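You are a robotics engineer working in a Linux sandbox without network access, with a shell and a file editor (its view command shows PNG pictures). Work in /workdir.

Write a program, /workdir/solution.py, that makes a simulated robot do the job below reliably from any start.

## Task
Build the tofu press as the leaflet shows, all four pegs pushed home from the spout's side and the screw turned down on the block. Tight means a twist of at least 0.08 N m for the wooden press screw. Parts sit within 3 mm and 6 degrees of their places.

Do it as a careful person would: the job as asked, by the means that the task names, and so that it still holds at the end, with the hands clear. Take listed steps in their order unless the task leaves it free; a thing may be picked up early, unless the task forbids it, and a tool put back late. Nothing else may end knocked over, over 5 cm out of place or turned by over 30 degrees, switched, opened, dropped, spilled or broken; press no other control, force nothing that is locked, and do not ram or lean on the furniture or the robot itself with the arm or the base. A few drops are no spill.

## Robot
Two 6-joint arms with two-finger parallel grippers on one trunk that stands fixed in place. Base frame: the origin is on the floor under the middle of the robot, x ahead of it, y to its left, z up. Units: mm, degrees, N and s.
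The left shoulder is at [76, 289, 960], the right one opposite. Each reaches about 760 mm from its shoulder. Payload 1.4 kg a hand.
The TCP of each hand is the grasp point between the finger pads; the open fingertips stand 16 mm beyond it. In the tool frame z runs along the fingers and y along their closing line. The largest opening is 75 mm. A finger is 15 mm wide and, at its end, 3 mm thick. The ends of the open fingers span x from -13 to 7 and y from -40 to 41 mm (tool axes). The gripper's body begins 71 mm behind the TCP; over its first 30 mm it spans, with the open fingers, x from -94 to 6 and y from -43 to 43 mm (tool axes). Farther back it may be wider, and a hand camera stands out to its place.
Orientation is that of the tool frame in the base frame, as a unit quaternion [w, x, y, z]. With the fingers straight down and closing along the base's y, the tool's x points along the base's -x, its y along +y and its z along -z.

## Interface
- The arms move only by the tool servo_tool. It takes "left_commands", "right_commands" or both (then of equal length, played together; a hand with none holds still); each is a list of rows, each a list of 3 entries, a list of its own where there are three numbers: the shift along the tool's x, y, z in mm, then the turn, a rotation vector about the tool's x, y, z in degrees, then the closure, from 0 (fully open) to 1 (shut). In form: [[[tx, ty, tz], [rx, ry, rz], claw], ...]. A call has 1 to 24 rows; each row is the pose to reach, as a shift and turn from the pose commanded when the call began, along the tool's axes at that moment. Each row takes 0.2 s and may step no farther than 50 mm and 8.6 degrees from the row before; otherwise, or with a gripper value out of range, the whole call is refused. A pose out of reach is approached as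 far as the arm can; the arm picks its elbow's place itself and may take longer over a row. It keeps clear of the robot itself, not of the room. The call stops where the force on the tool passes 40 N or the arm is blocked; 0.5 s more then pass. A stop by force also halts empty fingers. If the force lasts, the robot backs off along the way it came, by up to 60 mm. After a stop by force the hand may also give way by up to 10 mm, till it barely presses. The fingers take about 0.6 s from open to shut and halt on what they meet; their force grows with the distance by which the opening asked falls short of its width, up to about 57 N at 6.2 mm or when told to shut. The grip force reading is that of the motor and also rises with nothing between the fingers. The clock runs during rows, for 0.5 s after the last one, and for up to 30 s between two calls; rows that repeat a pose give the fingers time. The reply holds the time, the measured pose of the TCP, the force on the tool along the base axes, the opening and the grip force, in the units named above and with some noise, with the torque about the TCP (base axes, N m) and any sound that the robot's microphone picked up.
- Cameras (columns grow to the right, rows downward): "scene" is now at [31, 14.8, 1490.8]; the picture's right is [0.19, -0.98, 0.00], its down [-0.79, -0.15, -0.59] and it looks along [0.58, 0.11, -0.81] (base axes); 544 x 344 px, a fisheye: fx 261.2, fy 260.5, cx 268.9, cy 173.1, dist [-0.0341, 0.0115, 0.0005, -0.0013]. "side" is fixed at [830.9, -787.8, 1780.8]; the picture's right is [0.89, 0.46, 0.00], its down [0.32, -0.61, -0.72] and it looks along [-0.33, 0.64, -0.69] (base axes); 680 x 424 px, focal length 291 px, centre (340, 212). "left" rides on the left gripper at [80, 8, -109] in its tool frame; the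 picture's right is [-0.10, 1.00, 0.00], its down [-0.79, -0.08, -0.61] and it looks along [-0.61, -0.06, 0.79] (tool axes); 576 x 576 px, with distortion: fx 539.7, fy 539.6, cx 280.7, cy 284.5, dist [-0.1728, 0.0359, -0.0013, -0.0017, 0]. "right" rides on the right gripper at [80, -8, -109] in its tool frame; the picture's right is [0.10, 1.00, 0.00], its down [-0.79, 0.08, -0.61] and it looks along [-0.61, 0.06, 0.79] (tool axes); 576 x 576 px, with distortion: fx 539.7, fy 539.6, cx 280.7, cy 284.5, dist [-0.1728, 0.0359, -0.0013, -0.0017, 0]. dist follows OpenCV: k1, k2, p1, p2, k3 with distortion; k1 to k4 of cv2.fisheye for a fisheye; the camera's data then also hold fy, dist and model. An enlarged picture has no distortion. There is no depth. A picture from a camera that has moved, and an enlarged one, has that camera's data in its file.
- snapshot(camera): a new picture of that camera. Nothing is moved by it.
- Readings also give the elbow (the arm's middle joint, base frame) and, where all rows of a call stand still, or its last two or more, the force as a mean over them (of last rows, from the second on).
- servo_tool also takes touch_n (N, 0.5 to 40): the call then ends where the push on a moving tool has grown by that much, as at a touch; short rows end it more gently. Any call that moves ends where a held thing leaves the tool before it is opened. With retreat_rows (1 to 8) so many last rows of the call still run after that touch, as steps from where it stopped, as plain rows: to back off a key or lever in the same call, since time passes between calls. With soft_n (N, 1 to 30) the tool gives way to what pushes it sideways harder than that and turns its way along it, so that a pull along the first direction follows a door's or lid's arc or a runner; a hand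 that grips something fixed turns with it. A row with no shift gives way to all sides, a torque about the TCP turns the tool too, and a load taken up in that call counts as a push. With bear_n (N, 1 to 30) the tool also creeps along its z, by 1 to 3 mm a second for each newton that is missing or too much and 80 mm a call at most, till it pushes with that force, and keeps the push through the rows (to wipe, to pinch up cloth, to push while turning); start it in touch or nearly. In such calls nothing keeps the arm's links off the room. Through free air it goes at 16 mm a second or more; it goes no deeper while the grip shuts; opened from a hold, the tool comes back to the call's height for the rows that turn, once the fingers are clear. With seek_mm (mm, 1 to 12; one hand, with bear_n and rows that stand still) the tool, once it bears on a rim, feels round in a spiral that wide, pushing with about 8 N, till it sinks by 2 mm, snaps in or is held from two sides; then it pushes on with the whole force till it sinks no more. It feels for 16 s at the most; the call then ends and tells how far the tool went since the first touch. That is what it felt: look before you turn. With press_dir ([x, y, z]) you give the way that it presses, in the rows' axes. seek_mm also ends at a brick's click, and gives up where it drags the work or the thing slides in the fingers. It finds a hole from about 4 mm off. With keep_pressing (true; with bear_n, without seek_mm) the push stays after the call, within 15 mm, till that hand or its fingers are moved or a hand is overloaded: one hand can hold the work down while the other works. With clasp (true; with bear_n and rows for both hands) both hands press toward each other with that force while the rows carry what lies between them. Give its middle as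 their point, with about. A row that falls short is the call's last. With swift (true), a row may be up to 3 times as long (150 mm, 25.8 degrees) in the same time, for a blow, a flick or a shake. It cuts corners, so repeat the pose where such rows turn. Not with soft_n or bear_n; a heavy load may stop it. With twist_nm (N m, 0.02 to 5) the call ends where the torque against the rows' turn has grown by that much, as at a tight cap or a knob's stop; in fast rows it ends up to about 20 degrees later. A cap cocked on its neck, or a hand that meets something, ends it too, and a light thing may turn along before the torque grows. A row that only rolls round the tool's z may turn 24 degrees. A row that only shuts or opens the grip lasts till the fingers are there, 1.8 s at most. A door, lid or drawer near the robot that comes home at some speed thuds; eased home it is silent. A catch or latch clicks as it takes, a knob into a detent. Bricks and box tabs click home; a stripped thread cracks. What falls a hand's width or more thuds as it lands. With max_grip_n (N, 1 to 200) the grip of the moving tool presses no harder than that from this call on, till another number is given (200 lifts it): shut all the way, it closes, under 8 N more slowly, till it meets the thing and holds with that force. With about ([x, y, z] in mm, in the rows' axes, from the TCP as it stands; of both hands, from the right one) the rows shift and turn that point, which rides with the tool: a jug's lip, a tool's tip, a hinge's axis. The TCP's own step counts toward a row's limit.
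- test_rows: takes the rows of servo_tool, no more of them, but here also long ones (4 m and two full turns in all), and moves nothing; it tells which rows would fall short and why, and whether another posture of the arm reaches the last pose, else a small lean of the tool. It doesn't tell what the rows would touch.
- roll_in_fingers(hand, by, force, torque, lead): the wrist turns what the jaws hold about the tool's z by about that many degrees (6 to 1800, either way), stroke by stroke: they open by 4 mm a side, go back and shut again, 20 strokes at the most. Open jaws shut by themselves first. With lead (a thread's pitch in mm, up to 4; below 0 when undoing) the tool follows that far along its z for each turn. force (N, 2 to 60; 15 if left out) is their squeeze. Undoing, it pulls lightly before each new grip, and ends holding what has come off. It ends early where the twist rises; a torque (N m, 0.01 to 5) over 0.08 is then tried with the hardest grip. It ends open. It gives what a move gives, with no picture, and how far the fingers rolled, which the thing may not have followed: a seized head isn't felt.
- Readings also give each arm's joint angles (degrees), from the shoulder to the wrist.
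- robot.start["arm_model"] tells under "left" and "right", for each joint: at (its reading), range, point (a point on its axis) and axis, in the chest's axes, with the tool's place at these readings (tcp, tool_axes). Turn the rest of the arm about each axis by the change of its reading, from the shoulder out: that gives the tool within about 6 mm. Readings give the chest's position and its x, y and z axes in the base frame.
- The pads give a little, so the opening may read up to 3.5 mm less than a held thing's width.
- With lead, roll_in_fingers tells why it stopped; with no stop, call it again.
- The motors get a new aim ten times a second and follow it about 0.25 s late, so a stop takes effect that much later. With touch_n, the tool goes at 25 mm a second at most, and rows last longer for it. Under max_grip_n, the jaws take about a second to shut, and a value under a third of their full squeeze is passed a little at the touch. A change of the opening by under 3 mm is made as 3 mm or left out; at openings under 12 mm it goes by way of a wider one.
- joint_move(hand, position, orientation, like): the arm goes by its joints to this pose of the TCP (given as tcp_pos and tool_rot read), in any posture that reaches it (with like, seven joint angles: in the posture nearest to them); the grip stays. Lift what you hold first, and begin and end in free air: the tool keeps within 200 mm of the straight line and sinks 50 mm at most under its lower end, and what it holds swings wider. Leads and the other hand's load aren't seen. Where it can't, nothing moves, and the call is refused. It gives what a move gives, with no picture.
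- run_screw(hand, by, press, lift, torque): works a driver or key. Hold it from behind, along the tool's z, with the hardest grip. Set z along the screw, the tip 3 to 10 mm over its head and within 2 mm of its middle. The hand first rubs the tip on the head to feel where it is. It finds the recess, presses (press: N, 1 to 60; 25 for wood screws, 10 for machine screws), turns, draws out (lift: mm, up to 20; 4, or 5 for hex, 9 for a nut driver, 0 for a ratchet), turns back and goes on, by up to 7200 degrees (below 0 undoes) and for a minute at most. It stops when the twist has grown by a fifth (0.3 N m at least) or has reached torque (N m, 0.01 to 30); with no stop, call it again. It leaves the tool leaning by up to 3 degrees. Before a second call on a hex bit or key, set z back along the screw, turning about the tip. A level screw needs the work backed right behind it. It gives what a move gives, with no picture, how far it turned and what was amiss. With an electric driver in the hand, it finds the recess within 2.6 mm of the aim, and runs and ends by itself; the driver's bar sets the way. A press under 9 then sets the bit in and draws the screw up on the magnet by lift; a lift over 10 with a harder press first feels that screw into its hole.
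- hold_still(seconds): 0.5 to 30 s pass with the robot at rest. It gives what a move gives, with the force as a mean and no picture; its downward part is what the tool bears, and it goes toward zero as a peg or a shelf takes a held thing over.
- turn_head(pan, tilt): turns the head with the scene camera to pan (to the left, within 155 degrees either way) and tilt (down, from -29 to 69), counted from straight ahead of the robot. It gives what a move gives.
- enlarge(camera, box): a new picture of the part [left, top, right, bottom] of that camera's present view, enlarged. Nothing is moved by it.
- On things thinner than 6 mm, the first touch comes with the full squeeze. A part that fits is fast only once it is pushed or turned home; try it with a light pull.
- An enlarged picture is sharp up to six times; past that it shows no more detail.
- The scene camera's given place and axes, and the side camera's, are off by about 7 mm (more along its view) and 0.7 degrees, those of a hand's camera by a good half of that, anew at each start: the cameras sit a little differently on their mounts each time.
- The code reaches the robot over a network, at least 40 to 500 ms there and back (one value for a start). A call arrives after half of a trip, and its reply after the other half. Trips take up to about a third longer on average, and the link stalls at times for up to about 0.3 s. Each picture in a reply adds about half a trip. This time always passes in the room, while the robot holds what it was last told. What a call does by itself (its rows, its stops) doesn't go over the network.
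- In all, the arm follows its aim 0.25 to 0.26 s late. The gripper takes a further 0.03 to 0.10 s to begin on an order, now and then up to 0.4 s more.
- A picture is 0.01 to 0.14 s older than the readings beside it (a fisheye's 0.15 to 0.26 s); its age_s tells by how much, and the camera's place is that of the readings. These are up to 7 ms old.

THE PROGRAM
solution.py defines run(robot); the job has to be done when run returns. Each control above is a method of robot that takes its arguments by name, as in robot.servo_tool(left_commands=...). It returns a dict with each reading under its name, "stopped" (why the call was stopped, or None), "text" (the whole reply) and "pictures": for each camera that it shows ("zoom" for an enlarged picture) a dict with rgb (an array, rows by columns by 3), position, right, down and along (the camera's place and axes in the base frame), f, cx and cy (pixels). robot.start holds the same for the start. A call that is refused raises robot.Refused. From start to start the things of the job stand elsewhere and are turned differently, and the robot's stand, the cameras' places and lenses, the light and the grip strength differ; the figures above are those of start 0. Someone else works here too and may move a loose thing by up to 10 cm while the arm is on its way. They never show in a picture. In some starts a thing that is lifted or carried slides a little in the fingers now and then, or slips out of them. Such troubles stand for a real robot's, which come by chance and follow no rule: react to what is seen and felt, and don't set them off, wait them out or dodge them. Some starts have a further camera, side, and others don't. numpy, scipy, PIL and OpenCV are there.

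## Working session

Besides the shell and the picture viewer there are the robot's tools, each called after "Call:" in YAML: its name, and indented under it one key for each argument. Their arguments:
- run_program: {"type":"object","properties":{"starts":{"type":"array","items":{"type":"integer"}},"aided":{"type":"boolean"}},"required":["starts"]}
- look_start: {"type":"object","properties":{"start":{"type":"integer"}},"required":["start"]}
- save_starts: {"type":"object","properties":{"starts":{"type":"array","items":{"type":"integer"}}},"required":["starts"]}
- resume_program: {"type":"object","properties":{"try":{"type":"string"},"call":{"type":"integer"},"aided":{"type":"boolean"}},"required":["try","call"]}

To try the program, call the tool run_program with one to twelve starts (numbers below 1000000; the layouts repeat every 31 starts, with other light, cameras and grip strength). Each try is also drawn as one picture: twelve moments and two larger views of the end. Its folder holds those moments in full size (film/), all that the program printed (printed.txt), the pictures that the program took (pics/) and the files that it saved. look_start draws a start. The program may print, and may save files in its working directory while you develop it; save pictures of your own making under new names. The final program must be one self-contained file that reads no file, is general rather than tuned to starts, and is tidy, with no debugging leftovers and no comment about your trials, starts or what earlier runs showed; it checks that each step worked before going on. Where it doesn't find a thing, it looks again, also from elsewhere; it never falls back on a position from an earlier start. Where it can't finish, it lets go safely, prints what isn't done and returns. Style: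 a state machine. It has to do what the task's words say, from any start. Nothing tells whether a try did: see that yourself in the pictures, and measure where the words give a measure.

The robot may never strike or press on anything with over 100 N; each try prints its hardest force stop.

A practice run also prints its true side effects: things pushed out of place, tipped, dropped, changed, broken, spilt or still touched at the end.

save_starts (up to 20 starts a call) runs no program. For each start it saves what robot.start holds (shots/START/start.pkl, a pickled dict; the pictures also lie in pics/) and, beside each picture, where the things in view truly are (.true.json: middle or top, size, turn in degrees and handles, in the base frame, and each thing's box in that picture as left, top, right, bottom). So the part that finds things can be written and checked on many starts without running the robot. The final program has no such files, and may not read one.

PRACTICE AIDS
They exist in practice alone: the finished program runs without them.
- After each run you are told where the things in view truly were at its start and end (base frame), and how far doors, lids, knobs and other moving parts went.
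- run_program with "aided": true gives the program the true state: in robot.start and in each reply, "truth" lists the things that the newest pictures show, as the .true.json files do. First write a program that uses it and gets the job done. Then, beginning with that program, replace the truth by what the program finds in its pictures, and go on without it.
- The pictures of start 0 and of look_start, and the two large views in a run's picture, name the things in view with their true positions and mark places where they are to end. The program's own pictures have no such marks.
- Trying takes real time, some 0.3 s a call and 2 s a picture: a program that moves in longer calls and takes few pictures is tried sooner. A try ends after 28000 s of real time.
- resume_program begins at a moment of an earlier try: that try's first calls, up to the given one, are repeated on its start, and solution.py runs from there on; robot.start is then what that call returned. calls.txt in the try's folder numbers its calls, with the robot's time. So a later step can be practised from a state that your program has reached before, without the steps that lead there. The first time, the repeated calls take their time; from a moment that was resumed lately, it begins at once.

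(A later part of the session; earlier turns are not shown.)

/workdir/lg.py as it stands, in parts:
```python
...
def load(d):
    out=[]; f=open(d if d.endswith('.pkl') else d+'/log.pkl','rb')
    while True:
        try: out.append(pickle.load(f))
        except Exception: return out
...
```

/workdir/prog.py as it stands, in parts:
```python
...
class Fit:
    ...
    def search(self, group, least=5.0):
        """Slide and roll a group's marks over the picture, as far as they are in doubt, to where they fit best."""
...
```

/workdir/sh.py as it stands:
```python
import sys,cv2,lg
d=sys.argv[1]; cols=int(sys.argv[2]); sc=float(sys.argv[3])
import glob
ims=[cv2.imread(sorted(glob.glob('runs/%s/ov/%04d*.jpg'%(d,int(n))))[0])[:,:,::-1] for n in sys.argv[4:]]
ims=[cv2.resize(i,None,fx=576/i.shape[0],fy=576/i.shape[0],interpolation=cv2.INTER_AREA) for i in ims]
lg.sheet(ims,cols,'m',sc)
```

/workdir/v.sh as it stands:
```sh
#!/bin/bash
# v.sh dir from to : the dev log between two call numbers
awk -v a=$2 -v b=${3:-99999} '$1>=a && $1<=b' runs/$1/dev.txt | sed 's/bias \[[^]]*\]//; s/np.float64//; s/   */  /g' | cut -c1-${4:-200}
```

View /workdir/runs/015_start13/film.png

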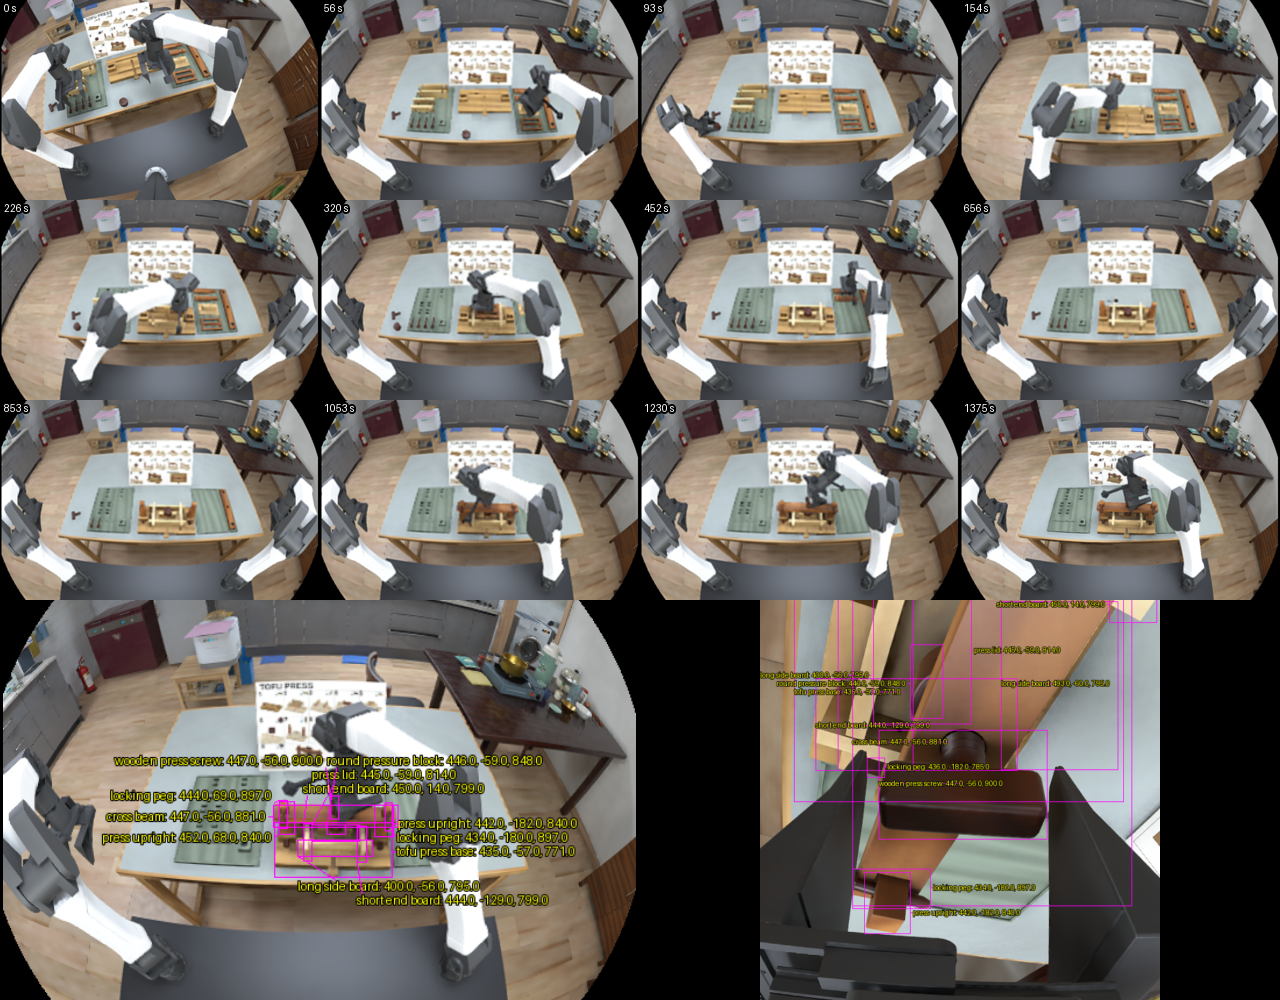

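```bash
cd /workdir; ./v.sh 015_start13 308 385 150 | grep -v "look head" | sed 's/look left [0-9.]*s .* hand/look hand/'; cat > tr.py <<'E'
import sys,lg
d,name=sys.argv[1:3]; a,b=int(sys.argv[3]),int(sys.argv[4]); last=None
for _,kw,r,_ in lg.load('runs/'+d):
    if a<=r['n']<=b and r.get('truth'):
        s=[(t['centre'],t['yaw'],t['tilt']) for t in r['truth'] if name in t['name']]
        if s!=last and s: print(r['n'],' '.join('%d,%d,%d/%d/%d'%(*c,y,t) for c,y,t in s)); last=s
E
python tr.py 015_start13 screw 505 704 | tr '\n' ';'
```

```text
 308  611.3  look hand [-3.3 -0.7 -3.1][-0.1  0.6 -0. ] | 
 309  613.3  move l 2 err [ 1.4 -0.2  4.8] [-0.2 -0.6 -0.2]  F [-1.1  0.7  1. ]  w 15.9
 310  615.3  move l 5 err [-0.3 -0.7  2. ] [-0.1 -0.3  0. ]  F [-1.1  0.9  0.7]  w 15.9
 312  617.7  jaws ((22.0),) -> 21.8 hand [ 2.2 -0.2  1.3][-0.2 -0.3  0.1]
 313  619.9  move l 6 err [-1.  0.2 -3. ] [-0.  0.1 -0.3]  F [ 1.  -1.  0.1]  w 21.8
 314  619.9  look hand [ 0.  -0.7  0.9][-0.3  0.1 -0. ] | peg[ 0.5  2.3 -0.3][ 0.2 -0.  0.7]
 314  619.9 CHOOSE
 314  619.9 PLAN peg right cost 9.4 w16 [605.1  4.6 759.1] [ 0.2  0.3 -0.9] step None None 0
 314  619.9 FETCH
 316  657.6  move l 24 err [2.1 0.3 1.4] [ 0.5 -0.3  0.3]  F [-0.1 -0.5  0.6]  w 21.8
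 318  665.6  move r 27 err [-1.9  0.9  2.4] [0.1 0.3 0.1]  F [-4.7 -1.5  0.8]  w 22.2
 319  665.6  look right 0.1s base:97 end:40 peg:71 hand [ 1.3 -1.6  2.6][-0.1 -0.2 -0.1] | 
 320  668.4  move r 6 err [0.4 0.3 2.3] [ 0.5 -0.2  0.3]  F [-0.6  0.1  0.1]  w 22.2
 321  668.4  look right 0.1s base:97 peg:71 hand [ 2.3 -1.2  0.7][-0.1 -0.3 -0.2] | 
 322  670.5  move r 2 err [-1.2 -1.4 -1.2] [ 0.1  0.4 -0.1]  F [-0.5 -0.1  0.4]  w 22.2
 323  671.7  move r 1 err [ 0.5 -0.9  0.4] [-0.2 -0.1 -0.1]  F [-1.1 -0.1  0.6]  w 22.2
 324  673.1  move r 2 err [1.7 0.6 2.8] [ 0.2 -0.5 -0.2]  F [-0.8 -0.1  0.3]  w 22.2
 325  674.6  move r 2 err [ 0.6 -0.1  3. ] [ 0.1 -0.1  0.1]  F [-2.2 -0.7 -0.2]  w 22.2
 326  675.7  move r 1 err [0.7 0.6 3. ] [ 0.2 -0.1 -0. ]  F [1.1 0.4 0.4]  w 22.2
 327  676.9  move r 1 err [1.  0.2 2.7] [ 0.3 -0.  -0. ]  F [ 1.1 -1.1  2.3]  w 22.2
 328  678.1  jaws (0,) -> 16.8 hand [-0.6  0.5 -0.4][-0.2 -0.  -0. ]
 329  680.2  move r 5 err [-0.6 -0.5 -4.9] [-0.  0.3  0.1]  F [-1.  -0.2  0.4]  w 16.8
 330  680.2  look right 0.1s base:93 peg:76 hand [ 1.6 -0.3  0.5][-0.1 -0.1 -0.1] | peg[2.4 0.  1.6][ 0.  0.7 -0.1]
 330  680.2 LAY_DOWN
 332  689.0  move r 31 err [-1.7  1.5 -2.2] [0.4 0.4 0.2]  F [-1.8  1.  0. ]  w 16.8
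 333  689.0  look right 0.1s right:66 beam:89 peg:74 hand [ 3.3 -2.  0.8][-0.6 -0.5 -0.1] | 
 334  691.3  move r 4 err [-1.  2.1 -1.9] [0.2 0.4 0.1]  F [ 0.4  0.2 -1.2]  w 16.8
 335  692.9  move r 3 err [ 1.4 -2.7  2.6] [-0.1 -0.2  0. ]  F [-0.1 -0.8  0.7]  w 16.8
 337  695.3  jaws ((36.0),) -> 35.8 hand [0.3 0.2 0. ][-0.  -0.  0.1]
 338  697.5  move r 6 err [ 0.8 -1.3 -0.1] [-0.4  0.2 -0.2]  F [0.2 0.9 0.8]  w 35.8
 339  697.5  look right 0.1s right:56 peg:81 hand [0.8 1.  0.3][-0.4 -0.2 -0.1] | right[-1.5 -0.1  0. ][-0.  -0.  -0.1] beam[-1.7 -0.1 -0. ][ 0.  0.  
 339  697.5 CHOOSE
 339  697.5 PLAN peg right cost 4.3 w16 [ 399.2 -554.3  760. ] [ 0.3  0.2 -0.9] step 9 (1, 1) 12
 339  697.5 FETCH
 341  708.1  move r 32 err [ 0.6 -2.5  2.7] [-0.5  0.1 -0.3]  F [0.8 0.2 0.6]  w 35.8
 342  708.1  look right 0.2s right:67 beam:85 peg:56 hand [ 1.5 -0.4  0.6][-0.3 -0.  0.2] | 
 343  710.9  move r 6 err [-0.1  0.5 -1.1] [0.1 0.1 0.1]  F [ 0.6 -0.2  0.1]  w 35.8
 344  710.9  look right 0.5s right:69 beam:85 peg:46 hand [ 0.5 -0.4 -0.6][-0.1  0.2  0. ] | 
 345  713.4  move r 3 err [-0.6 -0.5 -0.1] [ 0.1  0.1 -0.1]  F [-1.1  0.7  1.7]  w 35.8
 346  714.6  jaws (0,) -> 15.9 hand [ 0.9  0.4 -0.2][-0.1 -0.1  0. ]
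 347  716.5  move r 5 err [-0.2 -0.7  0.3] [-0.1 -0.3  0. ]  F [ 0.6 -1.  -0.3]  w 15.9
 348  716.5  look right 0.2s right:66 beam:85 peg:52 hand [ 0.6 -0.3  0.1][-0.2  0.3  0. ] | peg[-0.5 -0.  -1.5][0.1 3.9 0.1]
 348  716.5 FIT
 349  723.1  move r 23 err [ 0.5 -0.  1.9] [ 0.1 -0.  0. ]  F [ 0.3  0.2 -0.1]  w 15.9
 350  723.1  look right 0.3s right:62 base:74 uprig:77 lid:64 long:72 end:70 end:87 block:59 peg:64 hand [-0.1  0.6 -1.6][-0.2 -0.  0.1] | 
 351  725.4  move r 3 err [-0.3  0.4 -1.4] [0.2 0.1 0. ]  F [ 0.9 -0.4 -1. ]  w 15.9
 352  725.4  look right 0.3s right:59 base:76 uprig:79 lid:70 long:83 end:73 end:89 block:65 peg:64 hand [ 0.5  0.5 -0.6][-0.1 -0.2  0.1] | 
 353  725.4  OBSERVE rel [-54.7  0.5  -1.3] [ 0.2 -0.  0.1] tips [-54.7  0.6  -1.3]
 353  725.4  ALIGN rel [-54.7  0.5  -1.3] [ 0.2 -0.  0.1] tips [-54.7  0.6  -1.3]
 354  729.1  move r 5 err [-1.7 -0.2 -0.6] [0.1 0.1 0.4]  F [-0.9 -0.2 -0.2]  w 15.9
 354  729.1  ENTER rel [-45.8  -0.2  -0.2] [0.1 0.1 0.5] tips [-45.8  0.4  -0.3]
 355  730.7  move r 3 err [-11.2  2.9  -1.4] [1.  2.5 0.7] push [ 0. -0.  0.]  F [-5.6 -2.7  4. ]  w 15.9
 355  730.7  PRESS rel [-45.7  2.5  -0.8] [1.  2.5 0.7] tips [-45.8  3.4  -3.9]
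 356  730.7  look right 0.3s right:60 base:78 uprig:73 lid:77 long:80 end:74 end:85 block:54 peg:58 hand [0.2 0.2 0.3][ 0.  -0.2 -0. ] | 
 357  730.7  OBSERVE rel [-45.7  2.8  -0.8] [ 1.  0.9 -1. ] tips [-45.7  1.7  -1.9]
 359  739.6  move r 27 err [13.6 -3.9 -0.6] [-1.9 -2.5 -0.8] push [ 2.5 -0.1  0. ]  F [ 0.1  2.6 -1.3]  w 15.9
 359  739.6  PRESS rel [-28.5  -3.1  -1. ] [-1.8 -2.5 -0.7] tips [-28.6  -3.9  2. ]
 360  741.5  move r 4 err [-4.2 -0.4  0.1] [ 0.6  0.7 -0.1] push [ 0. -0.  0.]  F [-3.1 -0.5  2.6]  w 15.9
 360  741.5  PRESS rel [-18.3  -0.4  0.3] [ 0.6  0.7 -0.1] tips [-18.3  -0.6  -0.6]
 361  742.9  move r 2 err [ 0.6  0.  -0.4] [-0.2 -0.6  0.1] push [ 1. -0.  0.]  F [-4.6 -1.2  2.9]  w 15.9
 361  742.9  PRESS rel [-10.4  0.  -0.5] [-0.1 -0.6  0.1] tips [-10.4  0.1  0.2]
 362  742.9  look right 0.3s right:69 base:77 uprig:68 lid:81 long:54 long:84 end:73 block:45 peg:66 hand [ 0.6  0.7 -0.2][-0.1 -0.1  0.1] | 
 363  742.9  OBSERVE rel [-9.6  0.4 -0.8] [-0.2 -0.4  0.5] tips [-9.6  1.  -0.3]
 365  747.0  jaws ((22.0),) -> 21.8 hand [0.1 1.4 1. ][ 0.4 -0.1  0.2]
 366  749.1  move r 6 err [-0.3  0.2 -0.6] [-0.2 -0.4 -0.1]  F [-0.1  0.4 -0.2]  w 21.8
 367  749.1  look right 0.7s right:77 base:77 uprig:83 lid:66 long:38 long:79 end:52 block:60 peg:41 hand [ 0.1  2.7 -0.4][-0.1 -0.2  0.3] | 
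 367  749.1 SEATED peg [-10.8  1.7  -1.6] [-0.1 -0.1  0.3]
 367  749.1 CHOOSE
 367  749.1 PUSH_HOME
 368  754.9  move r 17 err [ 1.4  0.9 -0.3] [-0.  -0.2 -0. ]  F [-0.1  0.8  0.4]  w 21.8
 370  765.5  move l 40 err [-1.7  1.4  0.3] [ 0.3  0.1 -0.2]  F [-1.  0.6 -0.6]  w 0.0
 371  765.5  look hand [-0.8  1.9 -0.1][ 0.1  0.2 -0.2] | 
 372  768.0  move l 4 err [-0.2  2.3 -2.4] [ 0.4  0.2 -0.3]  F [-0.9  0.6  0. ]  w 0.0
 373  769.2  move l 1 err [ 0.5 -0.6 -0.1] [-0.  0. -0.]  F [ 0.6  0.2 -0.5]  w 0.0
 374  771.2  move l 5 err [-3.9  1.3 -5.6] [ 0.9  0.4 -0.3] push [ 1. -0.  0.]  F [-3.5  1.4  0.4]  w 0.0
 375  772.6  move l 2 err [-2.2 -0.5 -1.2] [ 0.4  0.4 -0.3] push [ 3.  -0.1  0. ]  F [-4.4 -1.3 -1.2]  w 0.0
 376  774.6  move l 5 err [ 0.4  0.7 -1.1] [ 0.2  0.3 -0.1]  F [0.6 1.1 0.1]  w 0.0
 377  774.6  look hand [1.4 0.4 0.2][-0.1  0.  0.1] | base[-0.8  0.1  0. ][-0.  -0. 
 377  774.6 CHOOSE
 377  774.6 PLAN peg left cost 4.2 w16 [413.2 299.6 767. ] [ 0.3 -0.  -0.9] step 10 (1, 1) 12
 377  774.6 FETCH
 378  779.2  move l 7 err [ 0.4  1.  -4.1] [ 0.4  0.2 -0.2]  F [ 0.2 -0.1 -0.3]  w 0.0
 380  786.2  move l 26 err [2.  0.6 2.5] [ 0.  -0.1  0.3]  F [-0.1  0.  0.6]  w 36.0
 381  786.2  look hand [ 0.  -0.5  0.6][-0.1 -0.2  0.2] | 
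 382  789.0  move l 6 err [0.9 0.2 1. ] [0.1 0.1 0.2]  F [ 1.  1.1 -0.7]  w 36.0
 383  789.0  look hand [-0.3  0.5 -0.5][-0.2 -0.1  0.2] | 
 384  791.5  move l 4 err [ 1.8 -0.  0.8] [-0.  -0.4 -0.1]  F [ 0.2  0.2 -0.7]  w 36.0
 385  792.7  jaws (0,) -> 15.9 hand [0. 0. 0.][0. 0. 0.]
505 537,89,896/94/26;506 439,-56,932/67/1;508 444,-55,928/67/1;511 445,-57,919/67/0;512 445,-57,917/67/1;516 446,-57,906/67/0;527 447,-57,906/67/0;528 446,-57,906/49/0;529 446,-57,906/31/0;530 447,-57,906/13/0;531 447,-57,906/-5/0;532 447,-57,905/-22/0;533 447,-57,905/-41/0;534 446,-56,905/-41/0;535 446,-57,905/-41/0;547 445,-57,905/-58/0;548 446,-57,905/-76/0;549 446,-57,905/-95/0;550 447,-56,905/-112/0;551 447,-56,905/-130/0;552 446,-56,905/-130/0;563 446,-56,905/-148/0;564 446,-56,905/-166/0;565 447,-56,904/176/0;566 446,-56,904/158/0;567 447,-56,904/140/0;568 447,-56,904/122/0;569 446,-56,904/104/0;570 448,-56,905/101/0;572 447,-56,904/100/0;574 446,-56,904/87/0;587 445,-56,904/89/1;588 444,-56,904/71/1;589 444,-56,904/53/1;590 444,-56,904/35/1;591 446,-55,904/16/1;592 447,-56,904/-1/0;593 447,-55,904/-19/0;594 448,-55,903/-37/0;595 448,-55,904/-49/0;597 447,-56,903/-49/0;607 447,-56,903/-67/0;608 446,-58,903/-85/0;609 446,-57,903/-103/0;610 446,-57,903/-121/0;611 446,-57,903/-139/0;612 446,-56,903/-157/0;613 446,-56,903/-169/0;615 447,-56,903/-169/0;632 446,-56,903/173/0;633 446,-56,902/155/1;634 446,-56,902/137/1;635 446,-56,902/119/1;636 447,-56,902/101/0;637 447,-56,902/83/1;638 447,-56,902/65/0;639 447,-56,902/54/0;651 447,-56,902/36/0;652 447,-56,902/18/0;653 447,-56,902/0/0;654 447,-56,901/-18/0;655 447,-56,901/-36/0;656 447,-56,901/-54/0;657 446,-56,901/-72/0;658 448,-56,901/-75/0;676 448,-56,901/-94/0;677 447,-56,901/-111/0;678 447,-56,901/-129/0;679 447,-56,901/-147/0;680 447,-56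,901/-166/0;681 447,-56,901/177/0;682 447,-56,900/159/0;683 447,-56,900/140/0;684 447,-56,900/135/0;686 447,-56,900/134/0;696 448,-56,900/116/0;697 447,-56,900/98/0;698 447,-56,900/80/0;699 447,-56,900/62/0;700 447,-56,900/44/0;701 447,-56,900/26/0;702 447,-56,900/14/0;
```

```bash
cd /workdir; grep "PLAN\|SEATED\|TROUBLE:\|SOUND\|STOPPED" runs/015_start3/dev.txt | sed 's/   */ /g' | cut -c1-130; python tr.py 015_start3 "long side" 60 192 | tail -22 | tr '\n' ';'
```

```text
 21 52.1 PLAN grate right cost 6.7 w14 [379. -98.6 758.3] [-0. 0. -1.] step None None 0
 38 85.6 PLAN screw left cost 7.1 w57 [365.1 125.4 760. ] [ 0. -0. -1.] step None None 0
 57 126.2 PLAN block left cost 2.7 w45 [392.5 15.6 763.8] [ 0.3 0.2 -0.9] step None None 0
 76 168.5 PLAN base left cost 1.9 w49 [568.6 148.7 788. ] [ 0.6 0. -0.8] step None None 0
 89 195.7 PLAN long board left cost 1.3 w17 [603.6 426.3 800.7] [ 0.6 0. -0.8] step 0 (1, -1) 0
 112 231.6 SEATED long board [0.3 0.1 0.3] [-0. -0.1 -0.2]
 112 231.6 PLAN long board left cost 1.6 w17 [659.4 253.8 800.4] [ 0.6 0. -0.8] step 1 (1, -1) 0
 138 271.9 SEATED long board [0.3 0.4 0.3] [-0. -0.1 -0. ]
 138 271.9 PLAN end board left cost 0.2 w12 [493.7 386.1 791.3] [-0. 0.5 -0.9] step 2 (1, 1) 0
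 187 375.0 TROUBLE: the end board is not where it was expected
160 433,19,795/-93/0 524,14,795/-93/0;161 432,18,795/-93/1 525,14,795/-93/0;162 432,18,795/-93/0 525,13,795/-93/0;163 433,19,795/-93/0 525,14,795/-93/0;167 432,20,795/-93/0 524,14,795/-93/0;168 432,19,795/-93/0 524,14,795/-93/0;169 432,19,795/-93/0 525,14,795/-93/1;170 432,19,795/-93/0 526,14,795/-93/2;171 432,19,795/-93/0 526,14,795/-93/3;172 432,19,795/-93/1 526,13,795/-93/3;174 432,19,795/-93/0 527,13,795/-93/4;175 429,19,795/-93/5 524,15,795/-93/0;176 430,18,795/-93/4 525,13,795/-93/2;177 432,18,795/-93/1 527,14,795/-93/6;178 432,18,795/-93/0 529,13,795/-93/9;181 432,18,795/-93/1 529,14,796/-93/9;182 432,18,795/-93/0 529,14,795/-93/9;183 432,18,795/-93/1 529,13,795/-93/9;184 433,18,795/-93/0 510,12,803/-94/12;185 433,18,795/-93/0 511,12,803/-94/13;189 433,18,795/-93/0 513,12,803/-94/16;190 433,18,795/-93/0 514,12,803/-94/16;
```

```bash
cd /workdir; ./v.sh 015_start3 149 187 170 | sed 's/look left [0-9.]*s/look/; s/ F \[/F[/'; python tr.py 015_start3 "short end" 149 187 | sed 's/560,370,777.-90.0//' | tr '\n' ';'; python sh.py 015_start3 4 0.75 152 154 155 159 ; ls runs/015_start3/ov | tail -22 | tr '\n' ' '
```

```text
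 149  295.9  move l 25 err [-1.9  0.8 -0.6] [0.  0.4 0. ] F[-3.3  1.2 -1. ]  w 11.3
 150  295.9  look right:82 base:81 uprig:92 uprig:93 lid:93 long:87 long:98 end:91 hand [0.8 1.2 0. ][ 0.1 -0.1 -0. ] | 
 151  298.1  move l 3 err [-0.2 -0.2  1.7] [-0.1 -0.1 -0. ] F[-1.4  2.5 -1.2]  w 11.3
 152  298.1  look right:83 base:80 uprig:92 uprig:93 lid:93 long:87 long:97 end:94 hand [1.1 0.6 0.1][-0.  0.1  0.1] | 
 153  298.1  look head 0.2s right:91 base:82 uprig:83 uprig:87 lid:93 long:84 long:85 end:76  | 
 153  298.1  OBSERVE rel [ 1.  -2.8 66.8] [-12.2  -0.  0.1] tips [ 0.9 -2.8 65.6]
 153  298.1  ALIGN rel [ 1.  -2.8 66.8] [-12.2  -0.  0.1] tips [ 0.9 -2.8 65.6]
 154  303.6  move l 16 err [-0.9 -0.2  0.8] [-0.2  0.2  0.2] F[ 1.1 -1.1 -0.5]  w 11.3
 154  303.6  ENTER rel [-1.4 -0.8 52.9] [-0.2  0.2  0.1] tips [-1.4 -0.7 52.6]
 155  305.4  move l 4 err [ 0.6  0.4 -2. ] [ 0.1  0.  -0. ] push [-0.  0. -0.] F[0.2 0.3 0. ]  w 11.3
 155  305.4  PRESS rel [ 0.5  0.4 32.9] [ 0.1  0.  -0. ] tips [ 0.5  0.4 32.9]
 156  306.9  move l 2 err [ 0.2 -1.4  4. ] [ 0.  -0.1  0.1] push [-0.  0. -0.] F[0.8 0.8 4.5]  w 11.3
 156  306.9  PRESS rel [ 0.4 -1.3 29. ] [ 0.  -0.1  0.1] tips [ 0.4 -1.2 29.1]
 157  308.6  move l 4 err [ 2.8  0.6 17.3] [-0.2 -0.5 -0.1] push [-0.  0. -0.] F[-1.1 -0.6  8.3]  w 11.3
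 157  308.6  PRESS rel [ 3.1  0.7 28.3] [-0.2 -0.5 -0.1] tips [ 3.1  0.6 28.8]
 158  308.6  look right:78 base:82 uprig:89 uprig:94 long:94 long:84 end:93 hand [ 0.1 -1.  1.1][-0.2 -0.1 -0.1] | 
 159  308.6  look head 0.2s right:83 base:82 uprig:85 uprig:89 long:87 end:41  | 
 159  308.6  OBSERVE rel [ 2.8 -0.5 29.4] [-0.2 -0.1 -0.3] tips [ 2.8 -1.  29.5]
 160  313.1  move l 11 err [-0.4 -1.2  3.4] [ 0.1 -0.2  0.1] push [ 0.  0.  -2.5] F[ 0.5 -0.2  5.9]  w 11.3
 160  313.1  PRESS rel [-0.1 -0.9 29.6] [ 0.1 -0.2  0.2] tips [-0.2 -0.7 29.9]
 161  316.5  move l 12 err [-0.9 -2.  2.7] [-0.2 -0.1  0.1] push [ 0.  0. -4.] F[ 0.5 -1.6  8.1]  w 11.3
 161  316.5  PRESS rel [-0.7 -2.2 29.3] [-0.2 -0.1  0.1] tips [-0.7 -2.1 29.4]
 162  321.8  move l 21 err [-0.1 -2.4  2.5] [ 0.1 -0.1 -0.1] push [ 0.  0.  -5.5] F[ 1.3 -1.5  8.7]  w 11.3
 162  321.8  PRESS rel [ 0.1 -2.2 28.7] [ 0.1 -0.1 -0.1] tips [ 0.1 -2.3 28.9]
 163  324.4  move l 7 err [-0.1  0.3 -0.1] [-0.1 -0.1  0.2] F[ 2.3 -1.7 -0.3]  w 11.3
 163  324.4  WITHDRAW rel [-0.  0.3 61.8] [-0.1 -0.2  0.2] tips [-0.  0.6 62. ]
 164  326.4  move l 5 err [0.3 0.9 0.7] [ 0.2 -0.  0.1] F[-2.9  1.1 -1.1]  w 11.3
 165  326.4  look right:83 base:81 uprig:92 uprig:93 lid:95 long:86 long:88 end:83 hand [ 0.5  0.3 -0.3][-0.  0.1  0. ] | 
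 166  326.4  look head 0.2s right:90 base:78 uprig:79 uprig:83 lid:87 long:79 long:78 end:72  | 
 166  326.4  OBSERVE rel [ 0.6 -1.5 65.5] [-11.8  0.1  0.1] tips [ 0.6 -1.6 64.1]
 166  326.4  ALIGN rel [ 0.6 -1.5 65.5] [-11.8  0.1  0.1] tips [ 0.6 -1.6 64.1]
 167  331.6  move l 15 err [0.  0.1 1.1] [-0.4  0.2  0.2] F[-2.8  2.2 -0.4]  w 11.3
 167  331.6  ENTER rel [-0.5 -0.5 53.5] [-0.4  0.1  0.2] tips [-0.5 -0.3 53.3]
 168  333.4  move l 4 err [-0.8 -0.8 -1.7] [ 0.  0.2 -0.2] push [ 0.  0. -0.] F[0.7 0.5 0.1]  w 11.3
 168  333.4  PRESS rel [-0.9 -0.8 33.8] [ 0.  0.2 -0.2] tips [-0.9 -1.  33.6]
 169  334.8  move l 2 err [1.4 1.4 3.8] [0.  0.  0.2] push [ 0.  0. -0.] F[-0.5 -1.9  4.1]  w 11.3
 169  334.8  PRESS rel [ 1.2  1.5 28.8] [0.  0.  0.2] tips [ 1.2  1.8 28.8]
 170  336.6  move l 4 err [ 0.9 -1.8 14.4] [-0.2 -0.7 -0.4] push [ 0.  0. -0.] F[ 0.5 -0.3  6.6]  w 11.3
 170  336.6  PRESS rel [ 1.6 -1.9 25.2] [-0.1 -0.7 -0.4] tips [ 1.6 -2.4 26. ]
 171  338.4  move l 4 err [ 5.  0.1 13.5] [-0.7 -1.1  0. ] push [ 0.  0. -0.] F[ 1.2 -2.  6.9]  w 11.3
 171  338.4  PRESS rel [ 5.9 -0.  20.8] [-0.6 -1.2  0. ] tips [ 5.9  0.  22.1]
 172  340.2  move l 4 err [ 3.6 -2.2 16.5] [-0.8 -1.3 -0.3] push [ 0.  0. -0.] F[0.7 0.3 7.4]  w 11.3
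 172  340.2  PRESS rel [ 4.9 -2.6 19.3] [-0.8 -1.4 -0.3] tips [ 4.9 -2.9 20.9]
 173  340.2  look right:68 base:79 uprig:89 uprig:90 long!32 long:81 end:48 hand [2.9 1.8 1.3][-0.1  0.1  0.1] | end b[ 1.7 -0.1 -1.6][0.3 2.9 0.3]
 174  340.2  look head 0.6s right:84 base:77 uprig:85 uprig:85 long:76 end!19  | 
 174  340.2  OBSERVE rel [ 5.2 -0.6 21.1] [-0.9  1.6 -0.7] tips [ 5.2 -1.5 19.1]
 175  345.2  move l 11 err [2.7 0.4 3.2] [-0.1 -0.5  0.4] push [ 0.  0.  -2.5] F[ 2.4 -1.3  6. ]  w 11.3
 175  345.2  PRESS rel [ 2.1 -0.4 20.6] [-0.  -0.6  0.4] tips [ 2.1  0.  21.3]
 176  348.6  move l 12 err [ 2.9 -1.3  1.9] [-0.2 -0.3  0.1] push [ 0.  0. -4.] F[ 2.7 -1.5  7.9]  w 11.3
 176  348.6  PRESS rel [ 3.  -1.4 19.4] [-0.2 -0.3  0.1] tips [ 3.  -1.4 19.8]
 177  353.6  move l 20 err [ 5.3 -1.  -0.3] [-0.7 -0.6  0.4] push [ 0.  0.  -5.5] F[ 2.5 -1.3  8. ]  w 11.3
 177  353.6  PRESS rel [ 5.7 -1.4 16. ] [-0.6 -0.6  0.4] tips [ 5.6 -0.9 16.7]
 178  355.4  move l 4 err [ 7.8 -2.3 14.6] [-0.7 -2.  -0.2] push [ 0.  0. -1.] F[-2.3  4.4  6.3]  w 11.3
 178  355.4  PRESS rel [ 9.4 -2.4 13.6] [-0.5 -2.  -0.2] tips [ 9.4 -2.6 16. ]
 179  355.4  look right:73 base:72 uprig:90 uprig:93 long!33 long:75 end:39 hand [1.7 1.4 0.6][-0.2 -0.  0.2] | end b[ 2.  0.1 -0.4][-0.1  1.5 -0. ]
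 180  355.4  look head 0.6s right:86 base:80 uprig:86 uprig:89 long:83 end!24  | 
 180  355.4  OBSERVE rel [ 9.3 -0.6 13.3] [-0.7 -0.5  0. ] tips [ 9.3 -0.6 13.9]
 181  361.1  move l 12 err [7.4 0.5 3.6] [-0.4 -1.2  0.5] push [ 0.  0.  -2.5] F[ 2.7 -0.8  6.3]  w 11.3
 181  361.1  PRESS rel [ 7.9 -0.1 13.8] [-0.3 -1.2  0.5] tips [ 7.8  0.5 15.2]
 182  364.6  move l 12 err [ 7.2 -0.6  1.8] [-0.4 -0.9  0.6] push [ 0.  0. -4.] F[ 3.6 -0.9  7.9]  w 11.3
 182  364.6  PRESS rel [ 7.9 -0.7 12.6] [-0.3 -1.  0.6] tips [ 7.8  0.1 13.7]
 183  369.6  move l 20 err [ 6.9 -1.1  2.2] [-0.3 -1.4  0.4] push [ 0.  0.  -5.5] F[ 3.  -1.5  8.5]  w 11.3
 183  369.6  PRESS rel [ 8.  -1.2 11.7] [-0.2 -1.4  0.4] tips [ 7.9 -0.7 13.4]
 184  373.0  move l 11 err [ 0.  -1.3  2.2] [-0.5 -0.2  0.1] F[-1.9  1.6  0. ]  w 11.3
 184  373.0  WITHDRAW rel [ 0.1 -1.9 64.1] [-0.5 -0.3  0.1] tips [ 0.1 -1.9 64.4]
 185  375.0  move l 5 err [2.1 0.2 0.2] [ 0.  -0.  0.1] F[-1.4  0.7 -0.8]  w 11.3
 186  375.0  look right:75 base:60 uprig:91 uprig:94 lid:95 long!34 long:94 end!25 hand [-0.2 -0.6 -0.8][-0.  0.  0.1] | 
 187  375.0  look head 0.7s right:90 base:74 uprig:79 uprig:82 long:86 end!28  | 
 187  375.0 TROUBLE: the end board is not where it was expected
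 187  375.0 TROUBLE
 187  375.0 RECOVER
 187  375.0 FINISH
149  474,-49,873/176/12;151  476,-51,865/177/12;154  475,-53,851/177/1;155  477,-54,832/177/0;156  478,-54,828/177/0;157  478,-55,828/176/0;160  477,-54,828/177/0;161  477,-55,828/177/0;162  478,-56,828/177/0;163  476,-54,859/177/0;164  476,-50,864/176/12;167  476,-54,852/177/1;168  476,-54,832/177/0;169  477,-54,828/177/0;170  478,-55,825/176/3;171  480,-55,821/176/7;172  480,-55,820/176/8;175  477,-55,820/177/8;176  478,-55,819/177/9;177  481,-55,817/178/11;178  483,-56,815/177/13;181  482,-55,815/178/13;182  483,-55,814/178/13;183  483,-56,814/177/14;184  473,-57,865/176/15;185  475,-51,866/173/19;0125.jpg 0127.jpg 0128.jpg 0133.jpg 0134.jpg 0138.jpg 0141.jpg 0143.jpg 0147.jpg 0150.jpg 0152.jpg 0153.jpg 0158.jpg 0159.jpg 0165.jpg 0166.jpg 0173.jpg 0174.jpg 0179.jpg 0180.jpg 0186.jpg 0187.jpg Traceback (most recent call last):
  File "/workdir/sh.py", line 4, in <module>
    ims=[cv2.imread(sorted(glob.glob('runs/%s/ov/%04d*.jpg'%(d,int(n))))[0])[:,:,::-1] for n in sys.argv[4:]]
                    ~~~~~~~~~~~~~~~~~~~~~~~~~~~~~~~~~~~~~~~~~~~~~~~~~~~~^^^
IndexError: list index out of range
```

```bash
cd /workdir; cat > st.py <<'E'
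# compact story of a run: one line per move
import sys,re
for d in sys.argv[1:]:
    print('==',d); line=''; t0=0
    for l in open('runs/%s/dev.txt'%d):
        w=l.split()
        if len(w)<3 or not w[0].isdigit(): continue
        k=w[2]; nums=lambda s:[float(x) for x in re.findall(r'-?\d+\.\d*',s)]
        if k=='PLAN' or k in('RAKE','PUSH_HOME','TIGHTEN','RECOVER','FINISH'):
            if line: print(line[:260])
            line='%s %ds '%(w[0],float(w[1]))+(re.sub(r'\[.*\] step','',' '.join(w[3:])).replace(' board','').replace('cost ','').replace('None None 0','aside') if k=='PLAN' else k)+':'
            ax=0 if 'peg' in l else 2
        elif k in('PRESS','ENTER','PECK'): line+=' %s%.0f'%({'PRESS':'','ENTER':'e','PECK':'p'}[k],abs(nums(l.split('rel')[1])[ax]))
        elif k=='WITHDRAW': line+=' W'
        elif k=='SEATED': line+=' OK'+re.search(r'\[.*?\]',l).group(0).replace('  ',' ')
        elif k=='TROUBLE:': line+=' !!'+' '.join(w[3:])[:70]
        elif k in('SOUND','STOPPED','REFUSED'): line+=' '+k
    print(line[:260])
E
python st.py 015_start1 015_start8 015_start13 | grep -v "TIGHTEN\|RECOVER"
```

```text
== 015_start1
21 55s screw right 7.1 w57  aside:
38 87s base left 1.9 w49  aside:
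53 116s long left 1.3 w17  0 (1, -1) 0: e7 6 0 OK[-0.2 -0.5 0.5]
79 157s long left 1.3 w17  1 (-1, -1) 0: e1 1 OK[0.1 0.4 0.4]
104 196s end left 3.3 w12  2 (1, 1) 0: e33 23 6 1 OK[ 0.7 -0.2 0.5]
129 237s end left 0.2 w12  3 (1, 1) 0: e56 34 22 2 2 OK[ 0.4 -0.5 0.6]
158 283s grate right 3.7 w14  4 (-1, -1) 0: e60 57 56 55 50 47 43 43 25 17 14 14 8 5 6 1 OK[-0.8 0.3 0.2]
204 367s lid right 0.1 w20  5 (-1, -1) 0: e39 19 0 OK[ 0.9 0.3 -0.9]
229 417s block left 1.3 w45  6 (1, 1) 0: e0 0 OK[ 0.9 -1. -0.5]
253 459s upright right 3.9 w34  7 (1, -1) 0: e37 20 5 0 OK[1.2 0.2 0.1]
281 511s RAKE:
290 531s upright right 3.4 w34  8 (1, -1) 0: e32 12 0 OK[ 0.8 -0.1 0. ]
317 577s peg left 6.9 w16  aside:
336 611s peg left 6.5 w16  9 (1, 1) 0: e50 48 49 46 24 11 2 6 0 OK[0.1 0.3 0.2] !!the base is out of reach
== 015_start8
21 49s block left 2.7 w45  aside:
41 96s screw right 7.0 w57  aside:
62 139s base left 1.9 w49  aside:
75 167s long left 1.3 w17  0 (-1, -1) 0: e7 6 1 OK[0.3 0.5 0.2]
105 206s long left 1.3 w17  1 (1, -1) 0: e0 0 OK[ 0.1 -0.5 0.4]
131 243s end left 0.2 w12  2 (1, 1) 0: e54 34 25 6 1 OK[0.6 0.4 0.3]
158 284s end left 0.2 w12  3 (1, -1) 0: e51 30 8 1 OK[0.5 0.2 0.7]
185 323s grate right 4.9 w14  4 (-1, -1) 0: e56 36 18 0 OK[ 1.3 -0.2 -0.3]
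211 365s lid right 0.1 w20  5 (-1, -1) 0: e41 23 4 1 OK[ 0.3 1. -0.4]
235 401s block left 1.3 w45  6 (1, 1) 0: e7 6 8 1 OK[-0.2 0.8 -1.7]
269 463s RAKE:
277 484s upright right 4.3 w34  7 (1, -1) 0: e35 16 0 OK[ 1.3 0. -0.1]
302 525s RAKE:
310 543s upright right 3.3 w34  8 (1, -1) 0: e36 20 4 0 OK[ 1.1 -0.1 -0.1]
336 584s peg left 5.2 w16  9 (1, 1) 0: e46 32 12 1 OK[-0.9 0.7 -0.1]
365 632s peg left 4.5 w16  10 (1, 1) 12: e46 33 15 9 OK[-8.6 1.3 -1.1]
390 670s PUSH_HOME: !!the peg is not where it was expected
411 709s beam right 1.7 w42  11 (-1, 1) 0: e46 34 16 0 OK[0.3 0.5 0.3]
439 750s peg left 2.7 w16  12 (1, 1) 0: e31 9 5 OK[ 1.  0.6 -0.5]
464 790s peg left 2.1 w16  13 (1, 1) 0: e36 18 5 OK[ 1.3 0.2 -0.5]
489 827s screw right 5.1 w57  14 (1, 1) 0: !!the right hand has met something on its way to the screw
504 852s screw right 4.1 w57  14 (1, 1) 0: !!the right hand has met something on its way to the screw
519 876s screw right 4.1 w57  14 (1, 1) 0: !!the right hand has met something on its way to the screw
== 015_start13
21 60s block left 2.7 w45  aside:
38 96s base left 1.9 w49  aside:
51 124s long left 1.3 w17  0 (1, -1) 0: e0 1 OK[ 0.2 -0.3 0.3]
74 161s long left 1.4 w17  1 (1, -1) 0: e2 1 OK[0.2 0.5 0.4]
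101 203s end left 0.5 w12  2 (1, 1) 0: e54 27 6 0 OK[0.7 0.5 0.7]
126 246s end left 0.2 w12  3 (1, 1) 0: e54 33 22 0 OK[ 0.4 -0.1 0.8]
152 290s grate right 3.8 w14  4 (-1, -1) 0: e55 36 18 0 OK[-0.9 -1.3 -1. ]
178 338s lid right 0.1 w20  5 (-1, -1) 0: e40 20 1 OK[-0.8 0.5 -0.9]
204 390s block left 1.3 w45  6 (1, 1) 0: e0 0 OK[-0.6 -1.3 -0.2]
229 435s RAKE:
237 458s upright right 3.9 w34  7 (1, -1) 0: e32 14 1 OK[ 0.9 -0.1 0.1]
261 503s RAKE:
269 522s upright right 3.4 w34  8 (1, -1) 0: e32 12 0 OK[ 0.9 -0.  0. ]
294 566s peg left 13.4 w16  aside:
314 619s peg right 9.4 w16  aside:
339 697s peg right 4.3 w16  9 (1, 1) 12: e46 46 28 18 10 OK[-10.8  1.7 -1.6]
367 749s PUSH_HOME:
377 774s peg left 4.2 w16  10 (1, 1) 12: e47 46 27 17 12 OK[-10.8  1.3 -1.1]
407 826s PUSH_HOME:
417 844s beam right 1.5 w42  11 (-1, 1) 0: e42 22 1 OK[ 1.2 -0.3 -0.3]
441 888s peg left 2.8 w16  12 (1, 1) 0: e32 12 4 OK[ 0.2 0.5 -1.5]
467 933s peg left 2.3 w16  13 (1, 1) 0: e35 14 5 OK[ 1.1 0. -0.6]
492 972s screw left 4.2 w57  14 (1, 1) 0: e1 3 OK[ 1.2 -0. -8.5]
```

```bash
cd /workdir; f() { ./v.sh "$@" | sed 's/look left [0-9.]*s/look/; s/look right [0-9.]*s/look/; s/ F \[/F[/' | grep -v "look head\|ALIGN"; }; f 015_start1 117 122 150; echo; f 015_start1 169 199 130 | grep -v " look "; python tr.py 015_start1 grate 169 204 | tr '\n' ';'; echo; f 015_start8 489 498 150
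```

```text
 117  221.6  move l 3 err [-0.8 -0.9  1.2] [-0.1 -0.2 -0.1] F[ 1.7 -2.2 -0.6]  w 11.3
 118  221.6  look right:73 base:83 uprig:94 uprig:91 long:83 long:95 end:83 hand [1.  0.  0.2][ 0.1  0.1 -0.1] | 
 119  221.6  OBSERVE rel [ 0.  -3.8 66.5] [-12.  -0.  -0.1] tips [ 0.  -4.1 65.2]
 120  227.3  move l 15 err [ -2.3  0.8 -18.3] [ 0.9  1.1 -0.1] F[0.4 0.3 0.6]  w 11.3
 120  227.3  ENTER rel [-4.6  3.5 33.4] [ 0.9  1.1 -0. ] tips [-4.6  3.5 32.2]
 121  228.8  move l 2 err [-0.  1.6 -1.7] [ 0.6 -0.2  0.1] push [-0.  0. -0.] F[-0.9  1.3 -0.2]  w 11.3
 121  228.8  PRESS rel [ 0.1  2.1 23.3] [ 0.6 -0.2  0.1] tips [ 0.1  2.2 23.6]
 122  230.5  move l 4 err [-0.6  0.3  0.2] [ 0.1 -0.  0.1] push [-0.  0. -0.] F[ 2.4 -2.9  0.3]  w 11.3
 122  230.5  PRESS rel [-0.6  0.4  5.5] [ 0.1 -0.  0.1] tips [-0.6  0.5  5.5]

 169  310.4  move r 19 err [ 1.  -0.2  4.3] [-0.  -0.2  0. ] F[-1.  -0.5 -0.6]  w 13.1
 171  312.8  move r 4 err [1.3 0.8 0.2] [ 0.2 -0.3 -0. ] F[ 0.7  1.7 -0.6]  w 13.1
 173  312.8  OBSERVE rel [ 3.8  1.8 73.4] [ 4.2 -7.2 -0.2] tips [ 4.3  2.2 63.9]
 174  315.3  move r 1 err [1.4 0.5 0.2] [ 0.1 -0.  -0. ] F[ 0.2 -1.2  0.3]  w 13.1
 175  319.2  move r 14 err [-3.1 -1.8  7.3] [-0.1  0.1  0.2] F[-0.1 -0.9  0.1]  w 13.1
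 175  319.2  ENTER rel [-3.4 -2.1 59.7] [-0.1  0.1  0.2] tips [-3.2 -2.2 59.8]
 176  320.9  move r 4 err [-2.6 -3.1 15.6] [-0.5 -0.3 -0.4] push [-0.  0. -0.] F[-2.5 -1.1  4.5]  w 13.1
 176  320.9  PRESS rel [-2.6 -3.2 57.1] [-0.5 -0.3 -0.4] tips [-3.  -2.9 57.6]
 177  322.7  move r 4 err [-2.  -4.2 17.2] [-0.8 -0.4 -0.2] push [-0.  0. -0.] F[-1.8  0.6  6.5]  w 13.1
 177  322.7  PRESS rel [-2.  -4.3 56.2] [-0.8 -0.3 -0.2] tips [-2.1 -4.2 56.8]
 179  322.7  OBSERVE rel [-1.1 -4.7 56.8] [-2.  -0.2 -0.2] tips [-1.4 -4.5 59. ]
 180  327.4  move r 12 err [-2.6  0.4  1.4] [-1.1  0.2  0.2] push [-0.  0.  -2.5] F[1.9 1.3 5.8]  w 13.1
 180  327.4  PRESS rel [-3.1 -0.3 54.7] [-1.  0.2  0.3] tips [-2.7 -0.5 56. ]
 181  332.6  move r 21 err [-2.6 -0.4 -1.5] [-0.7  0.7  0.2] push [-0.  0. -4.] F[1.9 1.4 5.7]  w 13.1
 181  332.6  PRESS rel [-3.  -0.6 49.9] [-0.7  0.7  0.2] tips [-2.8 -0.8 51.1]
 182  334.4  move r 4 err [-1.1 -3.  15.6] [-0.6  0.1 -0.1] push [-0.  0. -0.] F[1.  2.3 7.9]  w 13.1
 182  334.4  PRESS rel [-1.4 -3.3 47.3] [-0.5  0.1 -0.1] tips [-1.5 -3.2 48. ]
 183  336.2  move r 4 err [-1.8 -2.  14.4] [-1.3 -0.8  0.3] push [-0.  0. -0.] F[0.9 2.  6.8]  w 13.1
 183  336.2  PRESS rel [-1.8 -2.4 43.2] [-1.3 -0.7  0.3] tips [-1.4 -2.6 44.3]
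 184  337.9  move r 4 err [-1.6 -3.2 18.1] [-1.2 -0.7  0.3] push [-0.  0. -0.] F[-1.8 -0.6  6.3]  w 13.1
 184  337.9  PRESS rel [-1.6 -3.6 43. ] [-1.3 -0.7  0.3] tips [-1.2 -3.8 43.9]
 186  337.9  OBSERVE rel [-1.  -6.  42.9] [-3.  -0.5 -0.1] tips [-1.1 -5.8 45.9]
 187  343.3  move r 12 err [ -3.3  0.5 -14.8] [-0.1  0.9  0.1] push [-0.  0.  -2.5] F[-1.7 -1.9 -1.1]  w 13.1
 187  343.3  PRESS rel [-4.  -0.1 25.1] [-0.  0.9  0.2] tips [-3.8 -0.3 25.7]
 188  345.1  move r 4 err [-0.6 -1.8  9.6] [ 0.3 -0.  -0.3] push [-0.  0. -0.] F[0.8 1.1 5.8]  w 13.1
 188  345.1  PRESS rel [-0.7 -2.  16.8] [ 0.3 -0.  -0.3] tips [-1.1 -1.8 16.4]
 189  347.0  move r 4 err [-1.8  0.3 15.1] [ 0.4 -0.1  0. ] push [-0.  0. -1.] F[-1.8 -2.2  6.4]  w 13.1
 189  347.0  PRESS rel [-1.8  0.4 14.2] [ 0.4 -0.1  0. ] tips [-1.8  0.4 13.8]
 190  348.8  move r 4 err [-0.5 -1.8 14.8] [ 0.4  0.1 -0.3] push [-0.  0. -1.] F[-3.5 -2.  5.5]  w 13.1
 190  348.8  PRESS rel [-0.5 -1.7 13.9] [ 0.4  0.  -0.3] tips [-0.9 -1.5 13.5]
 192  348.8  OBSERVE rel [ 0.  -1.8 15.1] [-0.8 -0.  -0.4] tips [-0.4 -1.6 16. ]
 193  354.3  move r 11 err [-1.5  2.1 -4.1] [0.5 0.5 0.2] push [-0.  0.  -2.5] F[0.9 0.8 3.6]  w 13.1
 193  354.3  PRESS rel [-1.8  1.9  8. ] [0.5 0.4 0.2] tips [-1.5  1.8  7.8]
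 194  355.6  move r 2 err [-0.3 -0.9  6.3] [ 0.5  0.3 -0.3] push [-0.  0. -1.] F[-2.9 -2.1  4.7]  w 13.1
 194  355.6  PRESS rel [-0.5 -0.8  5.4] [ 0.5  0.3 -0.2] tips [-0.7 -0.6  5. ]
 195  357.0  move r 2 err [-1.5  1.3  6.4] [0.5 0.3 0.1] push [-0.  0. -1.] F[-1.  -1.3  4.1]  w 13.1
 195  357.0  PRESS rel [-1.6  1.4  5.6] [0.5 0.3 0.1] tips [-1.5  1.4  5.2]
 197  357.0  OBSERVE rel [-0.7 -3.1  6.4] [-0.1  0.2 -0. ] tips [-0.7 -3.1  6.6]
 198  361.6  move r 11 err [-0.7  1.2 -2.3] [ 0.3 -0.1 -0. ] push [-0.  0.  -2.5] F[3.3 1.4 5.4]  w 13.1
 198  361.6  PRESS rel [-1.2  2.4  1. ] [ 0.3 -0.2  0.1] tips [-1.  2.3  0.6]
169 475,-60,864/-87/8;171 475,-59,851/-87/9;174 475,-59,851/-87/8;175 471,-65,837/-87/0;176 471,-65,836/-88/1;177 471,-66,835/-88/2;179 471,-66,835/-87/2;180 471,-65,832/-87/5;181 471,-66,827/-87/10;182 471,-66,824/-87/12;183 471,-66,819/-87/17;187 471,-63,800/-87/15;188 472,-63,792/-87/14;189 472,-63,791/-87/13;190 472,-62,790/-87/12;193 472,-62,784/-87/6;194 472,-62,782/-87/5;198 471,-59,777/-87/1;201 471,-59,778/-87/1;202 471,-59,777/-87/0;
 489  827.0  look left:86 base:81 beam:68 uprig:68 lid:77 long:82 end:74 block:45 peg:62 hand [1.2 1.  0.2][-0.  -0.  0.1] | 
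 489  827.0 SEATED peg [ 1.3  0.2 -0.5] [-0.  -0.1 -0.1]
 489  827.0 CHOOSE
 489  827.0 PLAN screw right cost 5.1 w57 [ 380.3 -516.4  754.8] [ 0.1  0.2 -1. ] step 14 (1, 1) 0
 489  827.0 FETCH
 490  831.9  move l 17 err [-0.2  0.2  2.7] [ 0.3 -0.3 -0.1] F[-0.6 -0.7 -1.1]  w 35.7
 492  838.2  move r 22 err [-1.6  1.8 -2.5] [0.2 0.4 0.2] F[ 0.4  0.  -0.6]  w 74.5
 493  838.2  look screw:49 hand [2.9 0.  3.4][-0.1 -0.3  0.1] | screw[ 0.5 -1.5 -1. ][-0.1  0.  -0.9]
 494  840.5  move r 5 err [ 0.4 -1.4 -0.1] [-0.2 -0.1  0.2] F[-0.3  0.2  0.8]  w 74.5
 495  840.5  look screw:56 hand [ 2.1 -0.  1.6][-0.1 -0.1 -0.1] | 
 496  842.0  move r 1 err [ 0.3 -1.3  0.9] [-0.2 -0.2  0.1] F[ 0.1  0.5 -0.4]  w 74.5
 497  843.6  move r 4 err [-1.4  0.3  8.5] [0.3 0.2 0.1] F[-1.1 -0.3  3.9]  w 74.3
 497  843.6 TROUBLE: the right hand has met something on its way to the screw
 497  843.6 TROUBLE
 497  843.6 RECOVER
```

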